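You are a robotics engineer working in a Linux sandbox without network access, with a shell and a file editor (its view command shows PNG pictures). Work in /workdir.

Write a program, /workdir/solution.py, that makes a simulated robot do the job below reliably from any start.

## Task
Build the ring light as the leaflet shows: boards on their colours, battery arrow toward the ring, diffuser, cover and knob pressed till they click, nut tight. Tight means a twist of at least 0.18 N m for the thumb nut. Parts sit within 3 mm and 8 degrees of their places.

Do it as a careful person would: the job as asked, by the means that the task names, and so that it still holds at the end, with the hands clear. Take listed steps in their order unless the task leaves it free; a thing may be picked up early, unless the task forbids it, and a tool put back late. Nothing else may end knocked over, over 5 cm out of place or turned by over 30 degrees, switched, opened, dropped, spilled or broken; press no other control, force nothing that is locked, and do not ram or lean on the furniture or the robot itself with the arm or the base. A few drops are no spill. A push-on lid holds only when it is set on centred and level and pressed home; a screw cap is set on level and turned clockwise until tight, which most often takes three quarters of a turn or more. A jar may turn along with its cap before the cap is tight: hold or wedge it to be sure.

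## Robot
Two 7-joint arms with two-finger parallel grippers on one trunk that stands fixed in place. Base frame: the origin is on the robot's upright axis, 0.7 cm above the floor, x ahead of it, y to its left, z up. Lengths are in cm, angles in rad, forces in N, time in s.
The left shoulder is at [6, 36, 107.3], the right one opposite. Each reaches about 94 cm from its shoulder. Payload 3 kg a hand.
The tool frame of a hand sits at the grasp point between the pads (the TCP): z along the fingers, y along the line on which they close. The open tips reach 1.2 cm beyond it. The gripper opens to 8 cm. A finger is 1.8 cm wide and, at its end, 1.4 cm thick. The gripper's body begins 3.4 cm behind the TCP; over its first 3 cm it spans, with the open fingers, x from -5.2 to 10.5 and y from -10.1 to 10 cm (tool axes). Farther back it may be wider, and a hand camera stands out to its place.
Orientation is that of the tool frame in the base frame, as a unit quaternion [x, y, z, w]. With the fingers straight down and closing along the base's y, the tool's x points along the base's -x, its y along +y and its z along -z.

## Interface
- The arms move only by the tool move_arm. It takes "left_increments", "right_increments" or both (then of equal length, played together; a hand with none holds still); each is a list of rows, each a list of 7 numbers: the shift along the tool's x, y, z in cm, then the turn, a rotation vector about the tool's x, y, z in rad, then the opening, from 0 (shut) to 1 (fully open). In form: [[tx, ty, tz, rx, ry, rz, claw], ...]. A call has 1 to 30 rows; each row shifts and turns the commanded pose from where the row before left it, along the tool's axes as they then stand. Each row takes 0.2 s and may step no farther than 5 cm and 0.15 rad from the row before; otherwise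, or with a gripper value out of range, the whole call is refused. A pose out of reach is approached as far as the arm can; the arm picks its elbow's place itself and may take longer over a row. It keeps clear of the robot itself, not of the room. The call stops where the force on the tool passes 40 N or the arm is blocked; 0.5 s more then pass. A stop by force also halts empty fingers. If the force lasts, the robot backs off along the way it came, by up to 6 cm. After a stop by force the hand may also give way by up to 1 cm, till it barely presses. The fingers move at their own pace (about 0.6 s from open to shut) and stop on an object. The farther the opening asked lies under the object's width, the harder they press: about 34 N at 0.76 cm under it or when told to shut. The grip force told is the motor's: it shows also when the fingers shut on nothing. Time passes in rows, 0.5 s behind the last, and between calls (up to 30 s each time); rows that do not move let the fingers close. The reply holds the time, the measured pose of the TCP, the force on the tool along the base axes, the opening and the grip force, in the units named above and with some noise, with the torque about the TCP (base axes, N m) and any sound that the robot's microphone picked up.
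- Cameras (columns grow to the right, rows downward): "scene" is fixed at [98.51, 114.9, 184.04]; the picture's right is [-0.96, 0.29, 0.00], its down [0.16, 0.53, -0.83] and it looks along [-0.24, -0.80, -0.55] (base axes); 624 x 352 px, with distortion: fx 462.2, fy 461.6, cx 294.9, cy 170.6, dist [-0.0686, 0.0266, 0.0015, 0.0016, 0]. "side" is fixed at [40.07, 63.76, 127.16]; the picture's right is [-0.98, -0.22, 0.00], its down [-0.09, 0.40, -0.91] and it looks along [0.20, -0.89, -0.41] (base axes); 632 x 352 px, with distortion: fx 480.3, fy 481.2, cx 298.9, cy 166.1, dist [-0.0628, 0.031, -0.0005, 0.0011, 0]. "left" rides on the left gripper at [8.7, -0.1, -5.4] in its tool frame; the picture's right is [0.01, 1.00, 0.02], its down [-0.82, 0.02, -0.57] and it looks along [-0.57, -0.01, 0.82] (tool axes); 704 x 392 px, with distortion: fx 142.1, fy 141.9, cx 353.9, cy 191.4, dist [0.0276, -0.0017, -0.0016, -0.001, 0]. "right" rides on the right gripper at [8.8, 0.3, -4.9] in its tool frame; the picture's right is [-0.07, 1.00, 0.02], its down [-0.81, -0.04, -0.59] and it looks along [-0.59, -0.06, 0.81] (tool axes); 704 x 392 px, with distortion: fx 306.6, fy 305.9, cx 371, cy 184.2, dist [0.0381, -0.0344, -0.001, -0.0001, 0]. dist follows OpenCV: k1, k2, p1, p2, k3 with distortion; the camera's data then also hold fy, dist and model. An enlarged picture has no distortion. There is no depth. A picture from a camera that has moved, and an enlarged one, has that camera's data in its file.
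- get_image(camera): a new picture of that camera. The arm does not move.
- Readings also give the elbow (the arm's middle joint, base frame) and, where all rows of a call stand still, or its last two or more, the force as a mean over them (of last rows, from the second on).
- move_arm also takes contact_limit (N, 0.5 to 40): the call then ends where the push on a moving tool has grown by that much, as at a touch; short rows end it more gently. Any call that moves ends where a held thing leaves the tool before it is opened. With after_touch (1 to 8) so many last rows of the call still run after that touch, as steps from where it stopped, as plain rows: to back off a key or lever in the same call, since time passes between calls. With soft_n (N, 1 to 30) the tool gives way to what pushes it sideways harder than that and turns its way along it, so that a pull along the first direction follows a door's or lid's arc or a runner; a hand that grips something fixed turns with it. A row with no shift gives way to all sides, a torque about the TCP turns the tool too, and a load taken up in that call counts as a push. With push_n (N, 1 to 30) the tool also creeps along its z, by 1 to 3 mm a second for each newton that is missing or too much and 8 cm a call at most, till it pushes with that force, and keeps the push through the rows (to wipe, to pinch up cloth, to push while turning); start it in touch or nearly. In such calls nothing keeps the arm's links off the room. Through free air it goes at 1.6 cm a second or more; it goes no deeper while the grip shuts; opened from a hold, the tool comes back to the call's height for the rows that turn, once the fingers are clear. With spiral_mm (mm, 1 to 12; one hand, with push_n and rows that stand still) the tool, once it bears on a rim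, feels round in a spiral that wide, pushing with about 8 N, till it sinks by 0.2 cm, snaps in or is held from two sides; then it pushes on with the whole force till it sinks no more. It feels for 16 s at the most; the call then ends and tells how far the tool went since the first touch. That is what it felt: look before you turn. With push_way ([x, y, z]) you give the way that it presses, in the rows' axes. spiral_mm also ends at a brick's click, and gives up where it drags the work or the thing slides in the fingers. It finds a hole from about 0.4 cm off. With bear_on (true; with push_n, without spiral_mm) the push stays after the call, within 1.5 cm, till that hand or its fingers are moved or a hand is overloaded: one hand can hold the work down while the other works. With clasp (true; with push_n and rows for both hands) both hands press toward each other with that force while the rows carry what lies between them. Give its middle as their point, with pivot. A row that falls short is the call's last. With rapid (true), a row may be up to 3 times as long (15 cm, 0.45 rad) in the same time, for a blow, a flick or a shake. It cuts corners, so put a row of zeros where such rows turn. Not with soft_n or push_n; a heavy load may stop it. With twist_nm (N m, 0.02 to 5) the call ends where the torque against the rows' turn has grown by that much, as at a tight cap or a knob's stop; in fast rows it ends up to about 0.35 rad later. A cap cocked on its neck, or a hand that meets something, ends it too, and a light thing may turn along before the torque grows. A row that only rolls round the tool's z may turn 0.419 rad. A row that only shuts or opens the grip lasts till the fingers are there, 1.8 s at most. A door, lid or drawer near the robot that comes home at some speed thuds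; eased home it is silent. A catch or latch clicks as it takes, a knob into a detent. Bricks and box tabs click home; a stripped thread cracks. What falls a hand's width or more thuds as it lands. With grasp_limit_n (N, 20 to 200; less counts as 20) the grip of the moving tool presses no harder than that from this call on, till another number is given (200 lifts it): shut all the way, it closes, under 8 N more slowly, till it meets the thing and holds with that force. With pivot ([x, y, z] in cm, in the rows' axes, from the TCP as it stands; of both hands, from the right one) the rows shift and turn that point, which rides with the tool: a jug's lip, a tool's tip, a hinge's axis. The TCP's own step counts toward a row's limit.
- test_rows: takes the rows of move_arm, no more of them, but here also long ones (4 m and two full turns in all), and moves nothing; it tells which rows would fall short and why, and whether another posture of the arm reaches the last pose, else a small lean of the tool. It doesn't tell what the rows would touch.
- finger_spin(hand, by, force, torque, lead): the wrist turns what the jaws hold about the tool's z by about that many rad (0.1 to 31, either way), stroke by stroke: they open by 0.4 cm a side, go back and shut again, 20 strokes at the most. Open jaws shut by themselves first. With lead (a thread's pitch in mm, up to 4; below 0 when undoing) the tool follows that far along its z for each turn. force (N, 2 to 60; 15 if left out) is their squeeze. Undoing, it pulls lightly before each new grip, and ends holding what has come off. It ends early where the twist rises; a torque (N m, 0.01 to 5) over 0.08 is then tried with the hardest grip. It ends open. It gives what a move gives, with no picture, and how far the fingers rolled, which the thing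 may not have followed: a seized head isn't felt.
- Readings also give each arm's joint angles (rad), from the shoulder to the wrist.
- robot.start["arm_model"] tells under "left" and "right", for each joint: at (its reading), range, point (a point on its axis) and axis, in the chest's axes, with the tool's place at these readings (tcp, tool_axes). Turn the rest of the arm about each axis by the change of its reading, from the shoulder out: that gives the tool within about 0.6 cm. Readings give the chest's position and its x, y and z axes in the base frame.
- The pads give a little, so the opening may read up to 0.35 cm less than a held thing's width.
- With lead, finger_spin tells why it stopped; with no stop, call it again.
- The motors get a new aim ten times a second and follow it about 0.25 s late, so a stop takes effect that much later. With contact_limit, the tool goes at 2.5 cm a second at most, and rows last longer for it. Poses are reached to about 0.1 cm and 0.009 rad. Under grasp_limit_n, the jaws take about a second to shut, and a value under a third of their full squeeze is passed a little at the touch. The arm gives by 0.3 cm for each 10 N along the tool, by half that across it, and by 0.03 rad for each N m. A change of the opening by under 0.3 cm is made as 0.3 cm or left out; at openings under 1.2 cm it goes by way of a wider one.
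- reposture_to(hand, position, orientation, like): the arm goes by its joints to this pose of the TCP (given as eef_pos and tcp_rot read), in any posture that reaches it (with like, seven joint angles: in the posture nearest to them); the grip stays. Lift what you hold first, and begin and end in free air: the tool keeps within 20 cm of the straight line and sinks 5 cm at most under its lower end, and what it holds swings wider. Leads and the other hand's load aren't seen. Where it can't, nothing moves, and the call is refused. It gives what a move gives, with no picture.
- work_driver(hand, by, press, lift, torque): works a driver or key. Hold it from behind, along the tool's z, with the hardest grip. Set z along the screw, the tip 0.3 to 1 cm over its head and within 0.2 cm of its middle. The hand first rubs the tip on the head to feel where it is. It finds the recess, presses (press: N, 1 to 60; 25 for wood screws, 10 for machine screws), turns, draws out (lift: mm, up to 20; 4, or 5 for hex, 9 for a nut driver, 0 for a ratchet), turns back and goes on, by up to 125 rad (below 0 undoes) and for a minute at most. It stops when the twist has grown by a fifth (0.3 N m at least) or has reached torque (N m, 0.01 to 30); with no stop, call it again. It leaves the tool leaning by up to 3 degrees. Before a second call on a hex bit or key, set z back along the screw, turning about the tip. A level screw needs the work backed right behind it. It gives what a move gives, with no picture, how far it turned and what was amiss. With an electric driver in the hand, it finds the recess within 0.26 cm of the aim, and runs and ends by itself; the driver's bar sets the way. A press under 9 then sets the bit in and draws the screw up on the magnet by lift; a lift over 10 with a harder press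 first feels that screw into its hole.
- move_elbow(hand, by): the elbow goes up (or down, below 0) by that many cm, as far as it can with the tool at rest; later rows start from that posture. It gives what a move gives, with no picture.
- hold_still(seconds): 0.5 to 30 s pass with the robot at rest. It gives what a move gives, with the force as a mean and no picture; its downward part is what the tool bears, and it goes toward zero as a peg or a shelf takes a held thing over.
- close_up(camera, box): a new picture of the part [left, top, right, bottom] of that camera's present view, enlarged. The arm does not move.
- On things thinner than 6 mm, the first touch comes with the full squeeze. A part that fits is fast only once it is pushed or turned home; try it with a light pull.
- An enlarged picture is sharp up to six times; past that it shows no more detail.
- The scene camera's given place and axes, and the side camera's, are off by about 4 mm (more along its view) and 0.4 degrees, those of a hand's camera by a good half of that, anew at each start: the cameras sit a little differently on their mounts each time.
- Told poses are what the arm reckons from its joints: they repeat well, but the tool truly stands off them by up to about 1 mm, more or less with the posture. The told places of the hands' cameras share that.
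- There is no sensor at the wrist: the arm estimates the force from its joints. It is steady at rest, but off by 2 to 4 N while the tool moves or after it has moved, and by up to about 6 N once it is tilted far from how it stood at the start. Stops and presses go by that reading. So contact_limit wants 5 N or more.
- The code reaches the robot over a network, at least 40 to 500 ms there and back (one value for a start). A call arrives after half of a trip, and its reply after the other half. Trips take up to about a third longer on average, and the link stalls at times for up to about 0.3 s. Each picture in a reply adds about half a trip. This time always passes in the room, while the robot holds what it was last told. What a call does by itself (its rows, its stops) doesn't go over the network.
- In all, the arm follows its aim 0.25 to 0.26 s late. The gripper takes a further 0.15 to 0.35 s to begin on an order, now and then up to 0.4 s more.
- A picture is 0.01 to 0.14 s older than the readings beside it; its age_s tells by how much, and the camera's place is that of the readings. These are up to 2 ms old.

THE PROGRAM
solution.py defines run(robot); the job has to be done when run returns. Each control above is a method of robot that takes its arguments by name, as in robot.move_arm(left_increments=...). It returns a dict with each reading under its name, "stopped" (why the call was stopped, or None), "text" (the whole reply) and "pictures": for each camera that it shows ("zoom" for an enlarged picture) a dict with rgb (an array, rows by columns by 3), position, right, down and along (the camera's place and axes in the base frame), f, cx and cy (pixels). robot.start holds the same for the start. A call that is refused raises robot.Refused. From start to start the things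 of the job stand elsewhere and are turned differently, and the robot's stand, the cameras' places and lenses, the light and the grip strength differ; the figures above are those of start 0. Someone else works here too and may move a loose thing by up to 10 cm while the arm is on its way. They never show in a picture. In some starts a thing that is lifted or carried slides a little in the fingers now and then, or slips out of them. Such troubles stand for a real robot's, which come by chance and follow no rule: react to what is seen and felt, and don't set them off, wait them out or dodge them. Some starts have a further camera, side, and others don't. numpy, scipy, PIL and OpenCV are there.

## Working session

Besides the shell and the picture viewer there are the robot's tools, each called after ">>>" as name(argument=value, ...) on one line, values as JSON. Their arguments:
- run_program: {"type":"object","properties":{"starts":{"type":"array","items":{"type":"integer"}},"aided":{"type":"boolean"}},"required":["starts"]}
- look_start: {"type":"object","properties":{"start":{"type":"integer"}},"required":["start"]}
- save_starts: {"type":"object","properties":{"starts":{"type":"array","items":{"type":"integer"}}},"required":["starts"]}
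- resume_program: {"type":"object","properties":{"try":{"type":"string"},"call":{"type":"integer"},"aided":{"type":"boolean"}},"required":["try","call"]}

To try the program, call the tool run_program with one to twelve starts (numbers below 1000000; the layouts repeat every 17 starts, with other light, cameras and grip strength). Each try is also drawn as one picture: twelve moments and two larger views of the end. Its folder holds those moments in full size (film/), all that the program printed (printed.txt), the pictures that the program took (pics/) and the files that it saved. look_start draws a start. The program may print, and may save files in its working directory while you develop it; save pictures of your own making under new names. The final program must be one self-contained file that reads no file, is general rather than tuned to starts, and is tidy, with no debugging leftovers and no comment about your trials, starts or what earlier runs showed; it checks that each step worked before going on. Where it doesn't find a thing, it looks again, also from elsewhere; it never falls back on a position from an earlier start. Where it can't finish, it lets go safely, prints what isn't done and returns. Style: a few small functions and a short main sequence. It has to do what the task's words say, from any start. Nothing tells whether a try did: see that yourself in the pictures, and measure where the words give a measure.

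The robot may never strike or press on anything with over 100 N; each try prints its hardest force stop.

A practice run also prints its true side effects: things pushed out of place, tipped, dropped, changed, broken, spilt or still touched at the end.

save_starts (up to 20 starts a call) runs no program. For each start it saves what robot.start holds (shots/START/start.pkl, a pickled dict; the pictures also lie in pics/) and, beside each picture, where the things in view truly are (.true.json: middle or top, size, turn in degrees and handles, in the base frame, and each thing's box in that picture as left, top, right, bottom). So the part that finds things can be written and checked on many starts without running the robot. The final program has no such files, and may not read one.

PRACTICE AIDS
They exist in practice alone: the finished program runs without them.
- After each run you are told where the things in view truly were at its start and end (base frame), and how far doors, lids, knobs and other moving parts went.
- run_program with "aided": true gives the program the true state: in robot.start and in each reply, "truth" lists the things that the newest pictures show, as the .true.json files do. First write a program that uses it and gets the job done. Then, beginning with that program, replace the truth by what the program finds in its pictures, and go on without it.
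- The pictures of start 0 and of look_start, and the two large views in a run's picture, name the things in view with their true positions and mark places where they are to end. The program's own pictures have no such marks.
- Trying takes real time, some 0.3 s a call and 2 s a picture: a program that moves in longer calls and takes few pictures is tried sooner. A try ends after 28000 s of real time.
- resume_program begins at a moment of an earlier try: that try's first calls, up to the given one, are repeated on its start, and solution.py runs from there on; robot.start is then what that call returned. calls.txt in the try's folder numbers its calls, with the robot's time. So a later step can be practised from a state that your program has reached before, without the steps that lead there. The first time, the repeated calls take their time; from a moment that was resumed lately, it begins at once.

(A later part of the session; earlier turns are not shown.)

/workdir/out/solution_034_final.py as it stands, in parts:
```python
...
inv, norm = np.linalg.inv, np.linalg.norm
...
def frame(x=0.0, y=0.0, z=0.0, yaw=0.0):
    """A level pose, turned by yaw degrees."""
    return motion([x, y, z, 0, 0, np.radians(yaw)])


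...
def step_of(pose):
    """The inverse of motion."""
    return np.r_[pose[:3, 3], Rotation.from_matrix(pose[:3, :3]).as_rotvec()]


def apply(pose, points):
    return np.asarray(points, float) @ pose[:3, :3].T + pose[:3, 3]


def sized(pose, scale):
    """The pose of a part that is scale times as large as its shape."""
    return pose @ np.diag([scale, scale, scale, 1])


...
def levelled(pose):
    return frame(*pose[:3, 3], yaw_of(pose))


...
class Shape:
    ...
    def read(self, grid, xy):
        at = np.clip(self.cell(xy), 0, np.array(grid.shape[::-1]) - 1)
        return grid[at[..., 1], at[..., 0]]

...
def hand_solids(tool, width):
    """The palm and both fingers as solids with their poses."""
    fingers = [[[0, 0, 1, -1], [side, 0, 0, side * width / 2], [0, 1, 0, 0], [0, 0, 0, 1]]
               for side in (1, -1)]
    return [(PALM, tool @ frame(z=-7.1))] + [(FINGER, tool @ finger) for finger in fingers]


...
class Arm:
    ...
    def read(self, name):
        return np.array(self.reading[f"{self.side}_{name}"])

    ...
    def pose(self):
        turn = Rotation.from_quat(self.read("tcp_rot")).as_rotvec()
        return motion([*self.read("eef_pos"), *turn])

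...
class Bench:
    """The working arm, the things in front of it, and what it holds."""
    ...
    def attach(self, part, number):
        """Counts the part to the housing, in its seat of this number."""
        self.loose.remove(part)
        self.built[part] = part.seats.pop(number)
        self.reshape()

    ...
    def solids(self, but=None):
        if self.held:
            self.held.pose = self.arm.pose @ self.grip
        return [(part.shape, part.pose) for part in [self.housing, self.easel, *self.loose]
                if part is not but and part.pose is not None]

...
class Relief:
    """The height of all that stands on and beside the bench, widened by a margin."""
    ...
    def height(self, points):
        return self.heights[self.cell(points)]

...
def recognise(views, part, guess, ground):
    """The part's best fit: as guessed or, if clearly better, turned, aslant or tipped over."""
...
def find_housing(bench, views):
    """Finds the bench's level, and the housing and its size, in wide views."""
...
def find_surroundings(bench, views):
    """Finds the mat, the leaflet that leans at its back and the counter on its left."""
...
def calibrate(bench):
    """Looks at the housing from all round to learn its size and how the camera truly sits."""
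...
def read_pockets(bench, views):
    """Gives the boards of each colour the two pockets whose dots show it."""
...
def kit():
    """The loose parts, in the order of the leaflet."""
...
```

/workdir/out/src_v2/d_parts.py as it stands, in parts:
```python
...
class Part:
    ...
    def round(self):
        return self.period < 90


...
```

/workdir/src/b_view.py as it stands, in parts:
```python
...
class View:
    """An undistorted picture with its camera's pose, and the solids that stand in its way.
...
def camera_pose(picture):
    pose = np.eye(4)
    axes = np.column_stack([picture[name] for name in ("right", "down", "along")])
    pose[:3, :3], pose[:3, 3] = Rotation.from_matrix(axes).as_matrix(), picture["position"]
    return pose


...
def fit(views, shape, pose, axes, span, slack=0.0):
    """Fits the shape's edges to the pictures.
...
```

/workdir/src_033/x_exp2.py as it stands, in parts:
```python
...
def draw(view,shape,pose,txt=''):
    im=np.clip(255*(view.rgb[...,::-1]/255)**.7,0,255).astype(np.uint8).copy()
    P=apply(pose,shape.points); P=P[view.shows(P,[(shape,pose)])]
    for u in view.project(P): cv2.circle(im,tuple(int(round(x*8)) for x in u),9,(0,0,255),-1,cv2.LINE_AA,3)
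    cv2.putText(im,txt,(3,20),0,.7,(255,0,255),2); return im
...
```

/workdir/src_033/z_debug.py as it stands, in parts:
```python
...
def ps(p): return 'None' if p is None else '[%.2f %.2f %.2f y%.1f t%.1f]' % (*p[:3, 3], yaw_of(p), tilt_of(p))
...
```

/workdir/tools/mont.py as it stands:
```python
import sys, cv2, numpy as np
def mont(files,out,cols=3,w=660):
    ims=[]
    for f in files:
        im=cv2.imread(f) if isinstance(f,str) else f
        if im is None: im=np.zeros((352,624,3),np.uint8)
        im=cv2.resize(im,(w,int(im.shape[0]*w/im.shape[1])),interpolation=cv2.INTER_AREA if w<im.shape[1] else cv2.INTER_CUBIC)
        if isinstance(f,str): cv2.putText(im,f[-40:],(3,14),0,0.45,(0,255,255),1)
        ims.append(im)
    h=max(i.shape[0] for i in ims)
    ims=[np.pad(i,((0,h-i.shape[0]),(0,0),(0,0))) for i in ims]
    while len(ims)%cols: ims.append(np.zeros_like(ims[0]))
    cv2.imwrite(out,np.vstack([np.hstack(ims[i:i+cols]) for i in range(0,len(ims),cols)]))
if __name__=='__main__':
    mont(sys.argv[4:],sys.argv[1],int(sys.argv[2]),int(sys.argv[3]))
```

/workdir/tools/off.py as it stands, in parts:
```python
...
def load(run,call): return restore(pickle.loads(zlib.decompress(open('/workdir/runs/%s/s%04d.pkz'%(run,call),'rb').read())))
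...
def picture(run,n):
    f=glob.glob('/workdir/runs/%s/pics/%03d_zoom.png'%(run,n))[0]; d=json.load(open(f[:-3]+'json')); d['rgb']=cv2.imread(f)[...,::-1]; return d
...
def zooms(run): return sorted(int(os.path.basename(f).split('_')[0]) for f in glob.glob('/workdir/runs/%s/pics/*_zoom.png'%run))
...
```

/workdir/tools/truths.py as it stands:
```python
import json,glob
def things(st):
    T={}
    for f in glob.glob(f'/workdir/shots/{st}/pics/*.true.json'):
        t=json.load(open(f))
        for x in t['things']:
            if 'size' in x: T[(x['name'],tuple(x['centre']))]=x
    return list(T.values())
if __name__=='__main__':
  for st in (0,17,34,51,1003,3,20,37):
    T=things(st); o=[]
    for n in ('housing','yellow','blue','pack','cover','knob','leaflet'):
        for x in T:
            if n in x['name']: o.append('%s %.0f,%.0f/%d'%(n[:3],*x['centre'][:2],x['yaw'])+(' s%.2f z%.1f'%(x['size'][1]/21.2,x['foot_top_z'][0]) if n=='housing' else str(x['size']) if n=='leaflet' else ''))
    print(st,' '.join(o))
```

>>> run_program(starts=[1105,1106,1107,1108,1109,1110,1111,1112,1113,1114,1115,1116], aided=false)

```text
start 1105: the program ran to its end; ended at 1557 s after 1017 calls; force stops 0; side effects: none; picture: runs/034_start1105/film.png
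truly, at the start (base frame, cm): ring light housing middle [70.3, -29.4, 76.4], turned -95.0 degrees; yellow light board middle [62.2, -57.7, 75.6], turned 82.0 degrees; blue light board middle [55.7, -55.7, 75.6], turned -120.0 degrees; yellow light board middle [79.7, -57.5, 75.6], turned 80.0 degrees; blue light board middle [69.2, -57.7, 75.6], turned 67.0 degrees; battery pack middle [54.9, -41.7, 75.8], turned 121.0 degrees; phone cradle middle [57.0, -11.2, 76.8], turned -169.0 degrees; battery cover middle [80.0, -40.5, 76.0], turned 85.0 degrees; diffuser ring middle [72.5, 0.8, 75.8], turned 27.0 degrees; thumb nut middle [54.7, -30.6, 75.5], turned -134.0 degrees; dimmer knob middle [77.7, -49.0, 75.5], turned -40.0 degrees; green backdrop board middle [78.3, -27.6, 74.2], turned -95.0 degrees; pair of orange shorts middle [73.1, 37.9, 93.6], its own corners (two of the hem, then the upper outer ends) [[69.0, 39.4, 90.4], [68.2, 27.5, 90.5], [78.9, 25.4, 90.8], [82.9, 39.2, 90.6]], the middle of its top edge [74.5, 30.0, 90.5], 18% lying open
truly, at the end (base frame, cm): ring light housing middle [70.3, -29.4, 76.4], turned -95.0 degrees; yellow light board middle [78.9, -23.6, 76.6], turned -95.0 degrees; blue light board middle [70.1, -30.8, 76.6], turned 174.0 degrees; yellow light board middle [62.9, -22.1, 76.6], turned 85.0 degrees; blue light board middle [71.6, -14.9, 76.6], turned -5.0 degrees; battery pack middle [69.5, -38.9, 76.8], turned -95.0 degrees; phone cradle middle [70.9, -22.8, 78.2], turned 85.0 degrees; battery cover middle [69.5, -38.9, 77.0], turned 85.0 degrees; diffuser ring middle [70.9, -22.8, 76.9], turned 31.0 degrees; thumb nut middle [70.9, -22.8, 77.8], turned 98.0 degrees; dimmer knob middle [68.9, -45.1, 77.0], turned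 -15.0 degrees; pair of orange shorts middle [73.1, 37.9, 93.6], its own corners (two of the hem, then the upper outer ends) [[69.0, 39.4, 90.4], [68.2, 27.5, 90.5], [78.9, 25.4, 90.8], [82.9, 39.2, 90.6]], the middle of its top edge [74.5, 30.0, 90.5], 18% lying open; green backdrop board middle [78.4, -27.5, 74.2], turned -95.0 degrees
The ring light is built.

start 1106: the program ran to its end; ended at 1731 s after 1025 calls; force stops 0; side effects: none; picture: runs/034_start1106/film.png
truly, at the start (base frame, cm): ring light housing middle [73.9, -18.3, 76.6], turned -81.0 degrees; yellow light board middle [88.2, -46.5, 75.8], turned 59.0 degrees; blue light board middle [64.3, -50.4, 75.8], turned 98.0 degrees; yellow light board middle [80.9, -49.1, 75.8], turned 85.0 degrees; blue light board middle [72.7, -50.0, 75.8], turned 97.0 degrees; battery pack middle [64.5, -36.4, 76.0], turned 4.0 degrees; phone cradle middle [59.7, -1.2, 77.0], turned -42.0 degrees; battery cover middle [85.3, -29.5, 76.2], turned 77.0 degrees; diffuser ring middle [70.6, 15.7, 76.0], turned 95.0 degrees; thumb nut middle [59.1, -23.1, 75.7], turned -12.0 degrees; dimmer knob middle [89.7, -34.4, 75.7], turned -24.0 degrees
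truly, at the end (base frame, cm): ring light housing middle [73.9, -18.5, 76.6], turned -81.0 degrees; yellow light board middle [80.5, -10.8, 76.8], turned -81.0 degrees; blue light board middle [71.6, -4.3, 76.8], turned 10.0 degrees; yellow light board middle [65.2, -13.2, 76.8], turned 99.0 degrees; blue light board middle [74.1, -19.6, 76.8], turned -171.0 degrees; battery pack middle [75.4, -27.6, 77.0], turned -81.0 degrees; phone cradle middle [72.8, -12.0, 78.4], turned -81.0 degrees; battery cover middle [75.3, -27.6, 77.2], turned 99.0 degrees; diffuser ring middle [72.9, -12.0, 77.1], turned 89.0 degrees; thumb nut middle [72.9, -12.0, 78.0], turned -137.0 degrees; dimmer knob middle [76.2, -33.7, 77.2], turned 43.0 degrees; pair of orange shorts middle [65.3, 49.1, 93.9], its own corners (two of the hem, then the upper outer ends) [[61.0, 49.7, 90.7], [62.5, 37.9, 90.7], [73.4, 37.8, 91.0], [74.7, 52.1, 90.8]], the middle of its top edge [68.1, 41.6, 90.7], 18% lying open
The ring light is built.

start 1107: the program ran to its end; ended at 1465 s after 961 calls; force stops 0; side effects: none; picture: runs/034_start1107/film.png
truly, at the start (base frame, cm): ring light housing middle [72.5, -24.4, 76.4], turned -100.0 degrees; yellow light board middle [67.4, -51.8, 75.5], turned -113.0 degrees; blue light board middle [58.5, -51.1, 75.5], turned 81.0 degrees; yellow light board middle [73.6, -53.3, 75.5], turned 73.0 degrees; blue light board middle [82.3, -53.0, 75.5], turned 113.0 degrees; battery pack middle [59.7, -39.1, 75.7], turned -80.0 degrees; phone cradle middle [61.9, -4.1, 76.8], turned -149.0 degrees; battery cover middle [83.2, -35.3, 76.0], turned 84.0 degrees; diffuser ring middle [76.6, 7.1, 75.8], turned 16.0 degrees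; thumb nut middle [60.7, -27.2, 75.4], turned 35.0 degrees; dimmer knob middle [81.3, -43.0, 75.5], turned 87.0 degrees; pair of orange shorts middle [74.0, 39.7, 93.6], its own corners (two of the hem, then the upper outer ends) [[70.0, 41.1, 90.4], [69.4, 29.1, 90.4], [80.2, 27.3, 90.7], [83.8, 41.1, 90.5]], the middle of its top edge [75.6, 31.8, 90.4], 18% lying open; green backdrop board middle [81.3, -22.5, 74.2], turned -95.0 degrees
truly, at the end (base frame, cm): ring light housing middle [72.7, -24.5, 76.4], turned -99.0 degrees; yellow light board middle [81.6, -19.1, 76.6], turned -99.0 degrees; blue light board middle [72.5, -25.9, 76.6], turned 172.0 degrees; yellow light board middle [65.7, -16.7, 76.6], turned 82.0 degrees; blue light board middle [74.9, -9.9, 76.6], turned -9.0 degrees; battery pack middle [71.2, -34.1, 76.8], turned -99.0 degrees; phone cradle middle [73.7, -17.9, 78.2], turned -99.0 degrees; battery cover middle [71.2, -34.0, 77.0], turned 81.0 degrees; diffuser ring middle [73.7, -17.9, 76.9], turned 17.0 degrees; thumb nut middle [73.7, -17.9, 77.8], turned -176.0 degrees; dimmer knob middle [70.2, -40.2, 77.0], turned 108.0 degrees; pair of orange shorts middle [74.0, 39.7, 93.6], its own corners (two of the hem, then the upper outer ends) [[70.0, 41.1, 90.4], [69.4, 29.1, 90.4], [80.2, 27.3, 90.7], [83.8, 41.1, 90.5]], the middle of its top edge [75.6, 31.8, 90.4], 18% lying open
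The ring light is built.

start 1108: the program ran to its end; ended at 1435 s after 980 calls; force stops 0; side effects: none; picture: runs/034_start1108/film.png
truly, at the start (base frame, cm): ring light housing middle [71.3, -28.2, 76.2], turned -93.0 degrees; yellow light board middle [64.3, -57.2, 75.4], turned 92.0 degrees; blue light board middle [55.9, -54.7, 75.4], turned 107.0 degrees; yellow light board middle [82.5, -57.0, 75.4], turned -80.0 degrees; blue light board middle [71.4, -55.3, 75.4], turned 97.0 degrees; battery pack middle [57.2, -41.6, 75.6], turned 97.0 degrees; phone cradle middle [57.8, -8.6, 76.6], turned -149.0 degrees; battery cover middle [81.5, -38.7, 75.8], turned 87.0 degrees; diffuser ring middle [74.6, 4.1, 75.7], turned -64.0 degrees; thumb nut middle [55.9, -33.2, 75.3], turned -71.0 degrees; dimmer knob middle [82.7, -45.5, 75.3], turned -89.0 degrees; pair of orange shorts middle [71.7, 38.2, 93.4], its own corners (two of the hem, then the upper outer ends) [[67.6, 39.5, 90.2], [67.2, 27.6, 90.3], [78.0, 25.9, 90.6], [81.5, 39.8, 90.4]], the middle of its top edge [73.4, 30.4, 90.3], 18% lying open
truly, at the end (base frame, cm): ring light housing middle [71.5, -28.1, 76.2], turned -92.0 degrees; yellow light board middle [63.5, -21.1, 76.5], turned 89.0 degrees; blue light board middle [71.4, -29.5, 76.5], turned 178.0 degrees; yellow light board middle [79.9, -21.6, 76.5], turned -92.0 degrees; blue light board middle [71.9, -13.2, 76.5], turned -2.0 degrees; battery pack middle [71.2, -37.8, 76.7], turned -92.0 degrees; phone cradle middle [71.7, -21.3, 78.1], turned 88.0 degrees; battery cover middle [71.2, -37.9, 76.9], turned 88.0 degrees; diffuser ring middle [71.7, -21.3, 76.8], turned -66.0 degrees; thumb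 nut middle [71.7, -21.3, 77.7], turned -6.0 degrees; dimmer knob middle [71.0, -44.2, 76.9], turned -46.0 degrees; pair of orange shorts middle [71.7, 38.2, 93.4], its own corners (two of the hem, then the upper outer ends) [[67.6, 39.5, 90.2], [67.2, 27.6, 90.3], [78.0, 25.9, 90.6], [81.5, 39.8, 90.4]], the middle of its top edge [73.4, 30.4, 90.3], 18% lying open; green backdrop board middle [79.3, -26.0, 74.0], turned -93.0 degrees
truly, parts that move: top sink unit drawer slides from 0 (shut) to 475 (open) mm: 0 at the start, 0 to 0 on the way, 0 at the end
The ring light is built.

start 1109: the program ran to its end; ended at 604 s after 373 calls; force stops 0; side effects: none; picture: runs/034_start1109/film.png
truly, at the start (base frame, cm): ring light housing middle [72.1, -26.2, 76.3], turned -85.0 degrees; yellow light board middle [65.6, -56.7, 75.6], turned 118.0 degrees; blue light board middle [58.3, -56.8, 75.6], turned -37.0 degrees; yellow light board middle [72.9, -57.0, 75.6], turned 92.0 degrees; blue light board middle [82.1, -57.3, 75.6], turned 79.0 degrees; battery pack middle [60.4, -42.8, 75.8], turned -153.0 degrees; phone cradle middle [60.1, -10.1, 76.7], turned 179.0 degrees; battery cover middle [81.9, -39.6, 76.0], turned 69.0 degrees; diffuser ring middle [74.1, 4.7, 75.8], turned -10.0 degrees; thumb nut middle [59.8, -32.6, 75.5], turned 180.0 degrees; dimmer knob middle [82.0, -47.2, 75.5], turned -103.0 degrees; pair of orange shorts middle [72.6, 40.2, 93.7], its own corners (two of the hem, then the upper outer ends) [[68.5, 41.4, 90.5], [68.4, 29.5, 90.5], [79.1, 28.0, 90.8], [82.4, 42.0, 90.6]], the middle of its top edge [74.4, 32.4, 90.5], 18% lying open
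truly, at the end (base frame, cm): ring light housing middle [72.1, -26.2, 76.3], turned -85.0 degrees; yellow light board middle [64.3, -20.7, 76.5], turned 95.0 degrees; blue light board middle [71.0, -13.1, 76.5], turned 5.0 degrees; yellow light board middle [78.8, -19.7, 76.5], turned -86.0 degrees; blue light board middle [72.2, -27.4, 76.5], turned -175.0 degrees; battery pack middle [60.4, -42.8, 75.8], turned -153.0 degrees; phone cradle middle [60.1, -10.1, 76.7], turned 179.0 degrees; battery cover middle [81.9, -39.6, 76.0], turned 69.0 degrees; diffuser ring middle [74.1, 4.7, 75.8], turned -10.0 degrees; thumb nut middle [59.8, -32.6, 75.5], turned 180.0 degrees; dimmer knob middle [82.0, -47.2, 75.5], turned -103.0 degrees; pair of orange shorts middle [72.6, 40.2, 93.7], its own corners (two of the hem, then the upper outer ends) [[68.5, 41.4, 90.5], [68.4, 29.5, 90.5], [79.1, 28.0, 90.8], [82.4, 42.0, 90.6]], the middle of its top edge [74.4, 32.4, 90.5], 18% lying open
truly, parts that move: top sink unit drawer slides from 0 (shut) to 475 (open) mm: 0 at the start, 0 to 0 on the way, 0 at the end
diffuser: the diffuser is no longer where it was
diffuser: the diffuser is no longer where it was
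diffuser: the diffuser is no longer where it was
diffuser: the diffuser is no longer where it was
Stopped: the diffuser could not be fitted. Not done: diffuser, battery, cover, cradle, nut, knob

start 1110: the program ran to its end; ended at 1778 s after 1002 calls; force stops 0; side effects: none; picture: runs/034_start1110/film.png
truly, at the start (base frame, cm): ring light housing middle [70.4, -27.7, 76.4], turned -91.0 degrees; yellow light board middle [64.7, -56.7, 75.7], turned -85.0 degrees; blue light board middle [54.4, -55.4, 75.7], turned 76.0 degrees; yellow light board middle [71.9, -55.5, 75.7], turned -80.0 degrees; blue light board middle [79.4, -55.8, 75.7], turned -54.0 degrees; battery pack middle [59.3, -39.1, 75.8], turned -132.0 degrees; phone cradle middle [60.0, -5.2, 76.7], turned -153.0 degrees; battery cover middle [80.9, -38.2, 76.0], turned 86.0 degrees; diffuser ring middle [72.9, 7.2, 75.9], turned -100.0 degrees; thumb nut middle [56.8, -28.6, 75.6], turned -74.0 degrees; dimmer knob middle [81.3, -45.7, 75.6], turned 72.0 degrees; green backdrop board middle [79.1, -24.6, 74.4], turned -94.0 degrees
truly, at the end (base frame, cm): ring light housing middle [71.0, -27.6, 76.4], turned -83.0 degrees; yellow light board middle [63.3, -22.8, 76.6], turned 98.0 degrees; blue light board middle [71.1, -28.8, 76.6], turned -173.0 degrees; yellow light board middle [77.2, -20.9, 76.6], turned -83.0 degrees; blue light board middle [69.4, -15.0, 76.6], turned 7.0 degrees; battery pack middle [72.0, -35.9, 76.8], turned -83.0 degrees; phone cradle middle [70.2, -21.9, 78.0], turned 97.0 degrees; battery cover middle [72.0, -35.9, 77.0], turned 97.0 degrees; diffuser ring middle [70.2, -21.8, 76.8], turned -88.0 degrees; thumb nut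 middle [70.2, -21.8, 77.6], turned 119.0 degrees; dimmer knob middle [72.7, -41.3, 76.9], turned 129.0 degrees; pair of orange shorts middle [72.3, 40.0, 93.8], its own corners (two of the hem, then the upper outer ends) [[68.2, 41.3, 90.6], [67.9, 29.3, 90.6], [78.6, 27.7, 90.9], [82.0, 41.6, 90.7]], the middle of its top edge [74.0, 32.2, 90.6], 18% lying open; green backdrop board middle [79.2, -24.6, 74.4], turned -94.0 degrees
truly, parts that move: top sink unit drawer slides from 0 (shut) to 475 (open) mm: 0 at the start, 0 to 0 on the way, 0 at the end
The ring light is built.

start 1111: the program ran to its end; ended at 1588 s after 946 calls; force stops 0; side effects: none; picture: runs/034_start1111/film.png
truly, at the start (base frame, cm): ring light housing middle [76.5, -15.4, 77.9], turned -97.0 degrees; yellow light board middle [88.7, -46.8, 77.1], turned 126.0 degrees; blue light board middle [73.3, -48.0, 77.1], turned -97.0 degrees; yellow light board middle [79.8, -46.5, 77.1], turned 92.0 degrees; blue light board middle [63.8, -48.5, 77.1], turned 61.0 degrees; battery pack middle [66.7, -29.5, 77.3], turned -19.0 degrees; phone cradle middle [61.5, 3.1, 78.2], turned -31.0 degrees; battery cover middle [84.3, -27.1, 77.5], turned 73.0 degrees; diffuser ring middle [75.0, 14.6, 77.3], turned 75.0 degrees; thumb nut middle [64.9, -21.8, 77.0], turned -86.0 degrees; dimmer knob middle [86.6, -34.3, 77.1], turned 121.0 degrees; pair of orange shorts middle [66.9, 48.4, 95.2], its own corners (two of the hem, then the upper outer ends) [[62.6, 49.1, 92.0], [64.0, 37.2, 92.0], [74.9, 37.0, 92.3], [76.4, 51.3, 92.1]], the middle of its top edge [69.7, 40.8, 92.0], 18% lying open; green backdrop board middle [83.6, -13.9, 75.8], turned -88.0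 degrees
truly, at the end (base frame, cm): ring light housing middle [76.7, -15.4, 77.9], turned -93.0 degrees; yellow light board middle [69.7, -9.0, 78.1], turned 87.0 degrees; blue light board middle [77.4, -2.1, 78.1], turned -3.0 degrees; yellow light board middle [84.4, -9.7, 78.1], turned -93.0 degrees; blue light board middle [76.6, -16.7, 78.1], turned 177.0 degrees; battery pack middle [76.3, -24.1, 78.3], turned -93.0 degrees; phone cradle middle [77.0, -9.3, 79.6], turned -93.0 degrees; battery cover middle [76.3, -24.2, 78.5], turned 87.0 degrees; diffuser ring middle [77.0, -9.3, 78.3], turned 75.0 degrees; thumb nut middle [77.0, -9.3, 79.1], turned 178.0 degrees; dimmer knob middle [76.0, -29.9, 78.4], turned -167.0 degrees; pair of orange shorts middle [66.9, 48.4, 95.2], its own corners (two of the hem, then the upper outer ends) [[62.6, 49.1, 92.0], [64.0, 37.2, 92.0], [74.9, 37.0, 92.3], [76.4, 51.3, 92.1]], the middle of its top edge [69.7, 40.8, 92.0], 18% lying open
The ring light is built.

start 1112: the program ran to its end; ended at 1626 s after 1010 calls; force stops 0; side effects: none; picture: runs/034_start1112/film.png
truly, at the start (base frame, cm): ring light housing middle [75.3, -18.4, 77.9], turned -84.0 degrees; yellow light board middle [69.0, -47.8, 77.1], turned 76.0 degrees; blue light board middle [59.2, -49.2, 77.1], turned -99.0 degrees; yellow light board middle [83.9, -51.2, 77.1], turned 117.0 degrees; blue light board middle [76.2, -52.6, 77.1], turned -95.0 degrees; battery pack middle [64.8, -33.8, 77.3], turned -88.0 degrees; phone cradle middle [62.9, 0.0, 78.3], turned -42.0 degrees; battery cover middle [85.3, -31.8, 77.5], turned 88.0 degrees; diffuser ring middle [76.2, 12.2, 77.4], turned -132.0 degrees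; thumb nut middle [62.8, -25.9, 77.0], turned 167.0 degrees; dimmer knob middle [82.4, -39.6, 77.1], turned 146.0 degrees; pair of orange shorts middle [70.1, 45.5, 95.2], its own corners (two of the hem, then the upper outer ends) [[65.9, 46.5, 92.0], [66.3, 34.6, 92.0], [77.2, 33.6, 92.3], [79.7, 47.7, 92.1]], the middle of its top edge [72.3, 37.8, 92.0], 18% lying open
truly, at the end (base frame, cm): ring light housing middle [75.1, -18.4, 77.9], turned -83.0 degrees; yellow light board middle [66.3, -12.8, 78.2], turned 98.0 degrees; blue light board middle [73.2, -3.9, 78.2], turned 7.0 degrees; yellow light board middle [82.2, -10.7, 78.2], turned -82.0 degrees; blue light board middle [75.2, -19.7, 78.2], turned -173.0 degrees; battery pack middle [76.4, -27.9, 78.4], turned -83.0 degrees; phone cradle middle [74.2, -11.7, 79.8], turned -83.0 degrees; battery cover middle [76.3, -27.9, 78.6], turned 97.0 degrees; diffuser ring middle [74.2, -11.8, 78.5], turned -134.0 degrees; thumb nut middle [74.2, -11.8, 79.3], turned -1.0 degrees; dimmer knob middle [77.1, -34.1, 78.6], turned 166.0 degrees; pair of orange shorts middle [70.1, 45.5, 95.2], its own corners (two of the hem, then the upper outer ends) [[65.9, 46.5, 92.0], [66.3, 34.6, 92.0], [77.2, 33.6, 92.3], [79.7, 47.7, 92.1]], the middle of its top edge [72.3, 37.8, 92.0], 18% lying open
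The ring light is built.

start 1113: the program ran to its end; ended at 1864 s after 922 calls; force stops 0; side effects: none; picture: runs/034_start1113/film.png
truly, at the start (base frame, cm): ring light housing middle [74.7, -20.7, 77.6], turned -73.0 degrees; yellow light board middle [63.8, -53.3, 76.8], turned 120.0 degrees; blue light board middle [89.3, -50.1, 76.8], turned 111.0 degrees; yellow light board middle [78.9, -50.9, 76.8], turned 116.0 degrees; blue light board middle [72.9, -51.4, 76.8], turned -89.0 degrees; battery pack middle [64.7, -35.1, 77.0], turned 178.0 degrees; phone cradle middle [61.2, -4.8, 77.9], turned 118.0 degrees; battery cover middle [85.6, -33.4, 77.2], turned 92.0 degrees; diffuser ring middle [75.0, 7.3, 77.1], turned 57.0 degrees; thumb nut middle [63.3, -27.9, 76.8], turned 44.0 degrees; dimmer knob middle [85.6, -39.0, 76.8], turned 58.0 degrees; pair of orange shorts middle [68.1, 45.4, 95.0], its own corners (two of the hem, then the upper outer ends) [[63.8, 46.2, 91.8], [64.8, 34.3, 91.9], [75.7, 33.9, 92.2], [77.6, 48.1, 92.0]], the middle of its top edge [70.6, 37.8, 91.9], 18% lying open; green backdrop board middle [82.9, -18.6, 75.6], turned -87.0 degrees
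truly, at the end (base frame, cm): ring light housing middle [74.6, -20.7, 77.6], turned -73.0 degrees; yellow light board middle [79.7, -13.1, 77.8], turned -73.0 degrees; blue light board middle [70.8, -8.3, 77.8], turned 17.0 degrees; yellow light board middle [66.1, -17.2, 77.8], turned 107.0 degrees; blue light board middle [74.9, -21.8, 77.8], turned -163.0 degrees; battery pack middle [77.1, -28.8, 78.0], turned -73.0 degrees; phone cradle middle [71.9, -12.8, 79.2], turned 112.0 degrees; battery cover middle [77.0, -28.8, 78.2], turned 107.0 degrees; diffuser ring middle [72.9, -15.1, 78.0], turned 53.0 degrees; thumb nut middle [63.4, -27.9, 76.8], turned 44.0 degrees; dimmer knob middle [85.6, -39.0, 76.8], turned 58.0 degrees; pair of orange shorts middle [68.1, 45.4, 95.0], its own corners (two of the hem, then the upper outer ends) [[63.8, 46.2, 91.8], [64.8, 34.3, 91.9], [75.7, 33.9, 92.2], [77.6, 48.1, 92.0]], the middle of its top edge [70.6, 37.8, 91.9], 18% lying open
cover: the cover is no longer where it was
cradle: stopped in row 16 (right hand): the held thing left the tool; the commanded pose is now the measured one
cradle: the cradle is not to be seen
cradle: the cradle is not to be seen
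cradle: the cradle is not to be seen
cradle: the cradle is not to be seen
Stopped: the cradle could not be fitted. Not done: cradle, nut, knob

start 1114: the program ran to its end; ended at 1356 s after 951 calls; force stops 0; side effects: none; picture: runs/034_start1114/film.png
truly, at the start (base frame, cm): ring light housing middle [73.0, -17.3, 77.5], turned -82.0 degrees; yellow light board middle [85.2, -45.1, 76.7], turned 95.0 degrees; blue light board middle [61.6, -44.1, 76.7], turned 82.0 degrees; yellow light board middle [78.3, -44.6, 76.7], turned -110.0 degrees; blue light board middle [69.5, -48.4, 76.7], turned 65.0 degrees; battery pack middle [62.9, -29.1, 76.9], turned 158.0 degrees; phone cradle middle [59.9, -0.6, 77.8], turned -98.0 degrees; battery cover middle [84.3, -25.5, 77.1], turned -103.0 degrees; diffuser ring middle [75.1, 11.6, 76.9], turned 123.0 degrees; thumb nut middle [60.5, -20.9, 76.6], turned -61.0 degrees; dimmer knob middle [84.4, -35.5, 76.6], turned 25.0 degrees
truly, at the end (base frame, cm): ring light housing middle [73.1, -17.5, 77.5], turned -80.0 degrees; yellow light board middle [64.6, -12.6, 77.7], turned 100.0 degrees; blue light board middle [70.6, -4.1, 77.7], turned 10.0 degrees; yellow light board middle [79.2, -10.0, 77.7], turned -79.0 degrees; blue light board middle [73.2, -18.7, 77.7], turned -169.0 degrees; battery pack middle [74.7, -26.2, 77.9], turned -80.0 degrees; phone cradle middle [71.9, -11.4, 79.2], turned -80.0 degrees; battery cover middle [74.6, -26.2, 78.1], turned -80.0 degrees; diffuser ring middle [72.0, -11.4, 77.9], turned 123.0 degrees; thumb nut middle [72.0, -11.4, 78.8], turned -98.0 degrees; dimmer knob middle [75.7, -31.9, 78.0], turned 96.0 degrees; pair of orange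 shorts middle [66.2, 49.3, 94.9], its own corners (two of the hem, then the upper outer ends) [[62.0, 50.1, 91.7], [63.1, 38.2, 91.7], [74.0, 37.8, 92.0], [75.7, 52.0, 91.8]], the middle of its top edge [68.8, 41.7, 91.7], 18% lying open
The ring light is built.

start 1115: the program ran to its end; ended at 1605 s after 993 calls; force stops 0; side effects: none; picture: runs/034_start1115/film.png
truly, at the start (base frame, cm): ring light housing middle [74.6, -14.7, 77.9], turned -76.0 degrees; yellow light board middle [62.7, -44.3, 77.1], turned 86.0 degrees; blue light board middle [72.6, -43.6, 77.1], turned -78.0 degrees; yellow light board middle [88.2, -40.9, 77.1], turned 118.0 degrees; blue light board middle [81.6, -42.7, 77.1], turned -43.0 degrees; battery pack middle [66.8, -27.8, 77.3], turned 51.0 degrees; phone cradle middle [58.9, 0.7, 78.2], turned -160.0 degrees; battery cover middle [85.8, -23.7, 77.5], turned 86.0 degrees; diffuser ring middle [72.6, 15.3, 77.4], turned -35.0 degrees; thumb nut middle [63.1, -19.0, 77.0], turned -106.0 degrees; dimmer knob middle [86.8, -31.5, 77.1], turned 59.0 degrees; pair of orange shorts middle [62.6, 52.7, 95.3], its own corners (two of the hem, then the upper outer ends) [[58.3, 53.2, 92.1], [60.2, 41.4, 92.1], [71.1, 41.8, 92.4], [71.9, 56.2, 92.2]], the middle of its top edge [65.7, 45.4, 92.1], 18% lying open; green backdrop board middle [82.5, -9.9, 75.9], turned -82.0 degrees; ring light leaflet middle [99.0, -7.6, 89.2], turned -82.0 degrees
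truly, at the end (base frame, cm): ring light housing middle [74.6, -14.6, 77.9], turned -76.0 degrees; yellow light board middle [66.1, -10.5, 78.1], turned 104.0 degrees; blue light board middle [71.3, -1.9, 78.1], turned 15.0 degrees; yellow light board middle [80.0, -7.0, 78.1], turned -75.0 degrees; blue light board middle [74.8, -15.7, 78.1], turned -166.0 degrees; battery pack middle [76.7, -22.9, 78.3], turned -76.0 degrees; phone cradle middle [73.1, -8.8, 79.5], turned 105.0 degrees; battery cover middle [76.7, -22.9, 78.5], turned 104.0 degrees; diffuser ring middle [73.1, -8.8, 78.3], turned -35.0 degrees; thumb nut middle [73.1, -8.8, 79.1], turned 79.0 degrees; dimmer knob middle [78.1, -28.3, 78.4], turned 149.0 degrees; pair of orange shorts middle [62.6, 52.7, 95.3], its own corners (two of the hem, then the upper outer ends) [[58.3, 53.2, 92.1], [60.2, 41.4, 92.1], [71.1, 41.8, 92.4], [71.9, 56.2, 92.2]], the middle of its top edge [65.7, 45.4, 92.1], 18% lying open
yellow board: the yellow board is no longer where it was
The ring light is built.

start 1116: the program ran to its end; ended at 1544 s after 1082 calls; force stops 0; side effects: none; picture: runs/034_start1116/film.png
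truly, at the start (base frame, cm): ring light housing middle [73.6, -20.8, 77.0], turned -101.0 degrees; yellow light board middle [68.8, -53.9, 76.2], turned 93.0 degrees; blue light board middle [61.3, -53.6, 76.2], turned 96.0 degrees; yellow light board middle [76.7, -53.7, 76.2], turned 76.0 degrees; blue light board middle [85.0, -51.3, 76.2], turned 133.0 degrees; battery pack middle [62.4, -37.3, 76.4], turned -128.0 degrees; phone cradle middle [61.7, -1.9, 77.3], turned -15.0 degrees; battery cover middle [84.2, -35.8, 76.6], turned 96.0 degrees; diffuser ring middle [75.2, 10.4, 76.5], turned 137.0 degrees; thumb nut middle [62.5, -26.2, 76.1], turned 37.0 degrees; dimmer knob middle [83.5, -42.4, 76.2], turned -25.0 degrees; green backdrop board middle [82.4, -20.5, 75.0], turned -91.0 degrees
truly, at the end (base frame, cm): ring light housing middle [73.4, -20.7, 77.0], turned -101.0 degrees; yellow light board middle [81.5, -16.2, 77.2], turned -101.0 degrees; blue light board middle [73.3, -21.9, 77.2], turned 169.0 degrees; yellow light board middle [67.5, -13.7, 77.2], turned 80.0 degrees; blue light board middle [75.8, -7.9, 77.2], turned -11.0 degrees; battery pack middle [71.9, -29.1, 77.4], turned -101.0 degrees; phone cradle middle [74.5, -14.9, 78.6], turned -100.0 degrees; battery cover middle [71.9, -29.0, 77.6], turned 79.0 degrees; diffuser ring middle [74.5, -14.9, 77.4], turned 141.0 degrees; thumb nut middle [74.5, -14.9, 78.2], turned -56.0 degrees; dimmer knob middle [70.8, -34.4, 77.5], turned 35.0 degrees; pair of orange shorts middle [71.7, 44.3, 94.4], its own corners (two of the hem, then the upper outer ends) [[67.6, 45.4, 91.2], [67.8, 33.5, 91.2], [78.6, 32.3, 91.5], [81.4, 46.4, 91.3]], the middle of its top edge [73.8, 36.6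, 91.2], 18% lying open
The ring light is built.
```

```bash
cd /workdir; A=($(ls runs/034_start1109/pics/*_zoom.png)); B=($(ls runs/034_start1113/pics/*_zoom.png)); echo ${#A[@]} ${#B[@]}; grep -n close_up runs/034_start1113/calls.txt | awk '{print $1}' | cut -d: -f2 | tr '\n' ' ' | cut -c380-1100; python3 tools/mont.py /tmp/m.png 4 400 ${A[@]: -8} ${B[@]: -8}
```

```text
112 289
2 374 398 400 402 404 406 408 414 418 419 421 422 445 447 449 451 479 481 483 485 487 489 491 493 500 502 504 506 508 510 512 514 516 518 520 522 524 533 537 551 553 555 557 559 561 567 571 572 574 575 600 602 604 606 626 628 630 632 634 636 644 653 655 657 659 661 663 665 667 669 671 673 675 677 679 681 683 685 687 689 691 693 695 697 699 701 703 705 707 709 711 713 720 722 724 726 728 730 732 734 736 738 740 742 744 746 748 751 753 755 757 759 761 763 765 767 769 771 773 775 777 779 781 788 790 792 794 796 798 800 802 804 806 808 810 812 814 816 818 820 822 824 826 828 830 832 834 836 838 840 842 844 846 848 855 857 859 861 863 865 867 869 871 873 875 877 879 882 884 886 888 890 892 894 896 898 900 902 904 906
```

View /tmp/m.png

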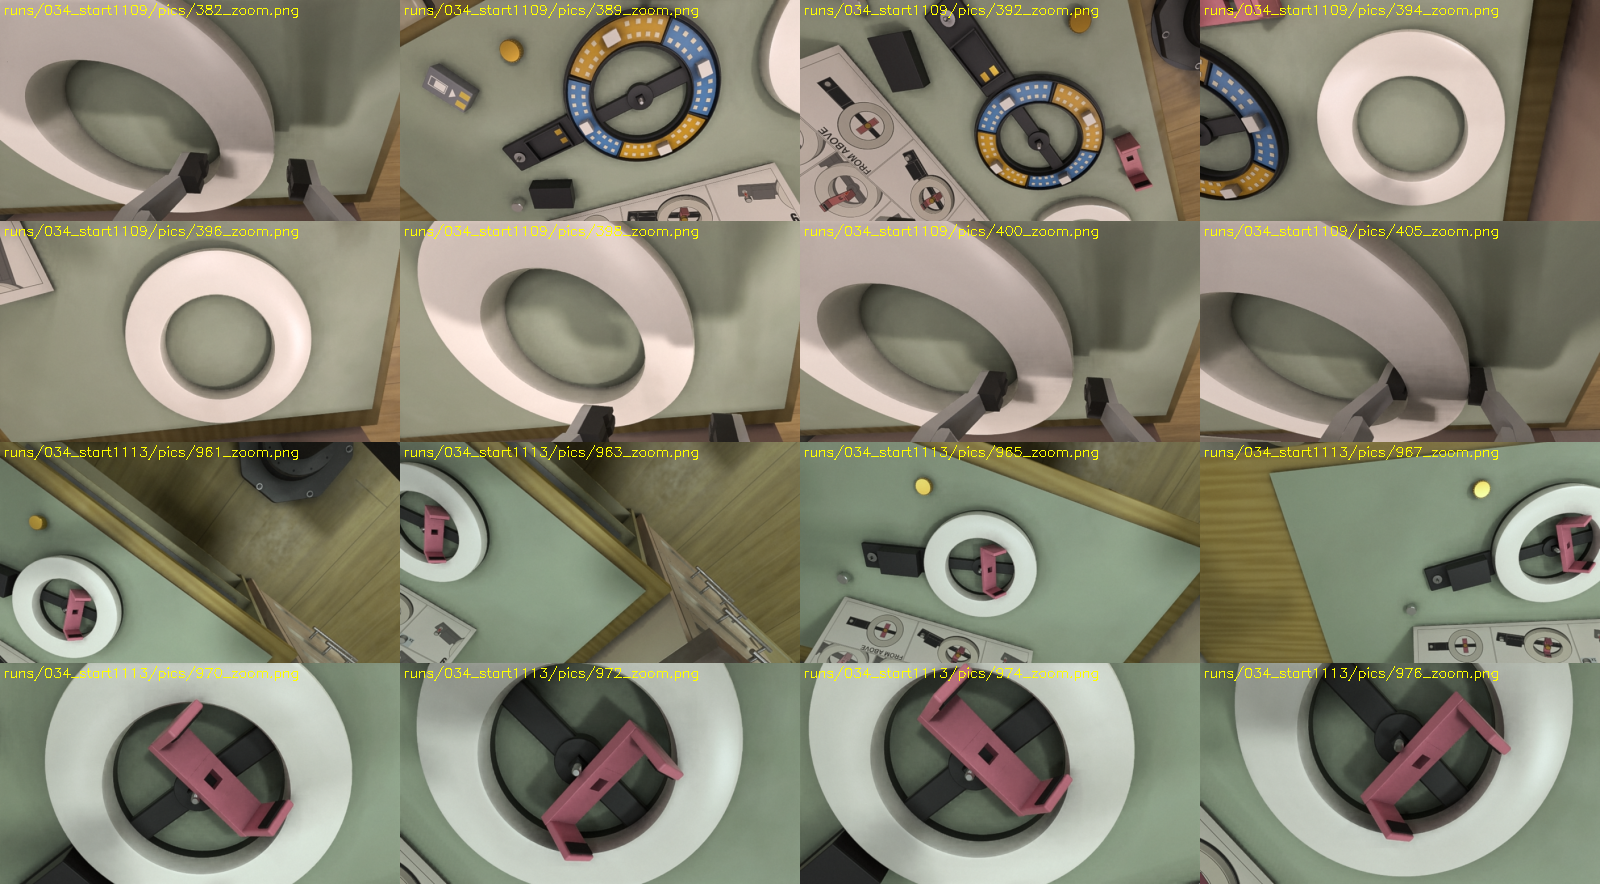

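```bash
cd /workdir && cat >> tools/off.py <<'E'
def rebuilt(run):
    """bench from the first pictures of a run without log (level from the pictures of shots)"""
    k=int(run.split('start')[1])%17
    class R: start=pickle.load(open('/workdir/shots/%d/start.pkl'%k,'rb'))
    b=Bench(R,kit()); G['tag']='take_stock'; G['calls']=0; zs=zooms(run)
    b.arm.camera=inv(b.arm.pose)@camera_pose(json.load(open('/workdir/runs/%s/pics/000_right.json'%run)))
    def V(n,part=None,w=8):
        p=picture(run,n); return View(p,b.mount,hand_solids(camera_pose(p)@inv(b.arm.camera),w)+(b.solids(part) if part else []))
    views=[V(n) for n in zs[:5]]; find_housing(b,views); find_surroundings(b,views)
    b.level=b.housing.pose[2,3]=[t for t in things(k) if 'housing' in t['name']][0]['foot_top_z'][0]
    global look_from; old=look_from; Z=list(zs[5:10]); look_from=lambda *a:[V(Z.pop(0),b.housing)]; read_pockets(b,calibrate(b)); look_from=old
    return b,V
E
cat > /tmp/t20.py <<'E'
exec(open('/workdir/tools/off.py').read())
ims=[]
run='034_start1109'; b,V=rebuilt(run); print(ps(b.housing.pose),b.scale,step_of(b.mount).round(4).tolist())
p=b.loose[4]; f=recognise([V(394,p),V(396,p)],p,sized(frame(74.1,4.7,b.level),b.scale),b.level); print(f.quality,ps(f.pose)); pose=f.pose.copy(); pose[2,3]=b.level
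for n,w in ((398,5.2),(400,5.2),(405,4),(382,5.2)):
    v=V(n,p,w)
    for sp in ([.1,.1,0,0,0,0],[.4,.4,0,0,0,0],[.4,.4,.3,0,0,0],[.4,.4,.3,.03,.03,0]):
        g=fit([v],p.shape,pose,levelled(pose),sp); print(n,'%.2f'%g.quality,ps(g.pose),sum(len(m.points) for m in g.matches))
        if sp[0]==.1 and n in(400,405): ims.append(cv2.resize(draw(v,p.shape,g.pose),(800,450)))
run='034_start1113'; b,V=rebuilt(run); print(ps(b.housing.pose),b.scale)
for q in list(b.loose[:7]): b.attach(q,0)
b.housing.pose=sized(frame(72.9,-15.1,b.level,-73),b.scale)
p=b.loose[0]; views=[V(970,p),V(972,p)]
for z in (0,1.1,2.2):
    f=recognise(views,p,sized(frame(71.9,-12.8,b.level+z,22),b.scale),b.level); pts=apply(f.pose,p.shape.points); print(z,f.quality,ps(f.pose),np.mean(Relief(b,0,p).height(pts)>pts[:,2]+.4))
    if z==1.1: ims+=[cv2.resize(draw(v,p.shape,f.pose),(800,450)) for v in views]
cv2.imwrite('/tmp/m.png',np.vstack([np.hstack(ims[:2]),np.hstack(ims[2:])]))
E
python3 /tmp/t20.py
```

```text
[71.62 -20.22 74.80 y-85.4 t0.0] 0.9548204404623312 [0.1796, -0.0961, -0.2055, -0.0005, 0.0001, 0.0007]
0.9771155641320861 [74.15 4.70 74.76 y0.0 t0.0]
398 0.77 [74.01 4.58 74.80 y0.0 t0.0] 457
398 0.77 [74.00 4.58 74.80 y0.0 t0.0] 457
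398 0.93 [74.06 4.63 74.71 y0.0 t0.0] 457
398 0.94 [74.07 4.62 74.70 y0.0 t0.2] 456
400 0.62 [73.99 4.57 74.80 y0.0 t0.0] 418
400 0.62 [73.98 4.58 74.80 y-0.0 t0.0] 418
400 0.86 [74.06 4.64 74.73 y0.0 t0.0] 418
400 0.86 [74.07 4.64 74.72 y-0.0 t0.2] 418
405 0.39 [74.02 4.40 74.80 y0.0 t0.0] 307
405 0.45 [73.84 4.18 74.80 y0.0 t0.0] 308
405 0.87 [73.99 4.61 74.66 y0.0 t0.0] 324
405 0.87 [74.03 4.66 74.63 y-0.0 t0.3] 323
382 0.39 [74.08 4.42 74.80 y0.0 t0.0] 419
382 0.40 [73.73 4.57 74.80 y0.0 t0.0] 419
382 0.85 [74.07 4.59 74.65 y0.0 t0.0] 420
382 0.85 [74.08 4.59 74.64 y-0.0 t0.1] 420
[73.04 -15.03 76.10 y-73.4 t0.0] 0.9334005137542339
0 0.5206433573665477 [72.51 -13.98 77.35 y21.3 t23.1] 0.006550218340611353
1.1 0.5266658917659264 [72.36 -14.09 77.53 y22.0 t23.7] 0.0054585152838427945
2.2 0.5203115389743382 [72.37 -14.07 77.59 y22.0 t22.0] 0.0054585152838427945
```

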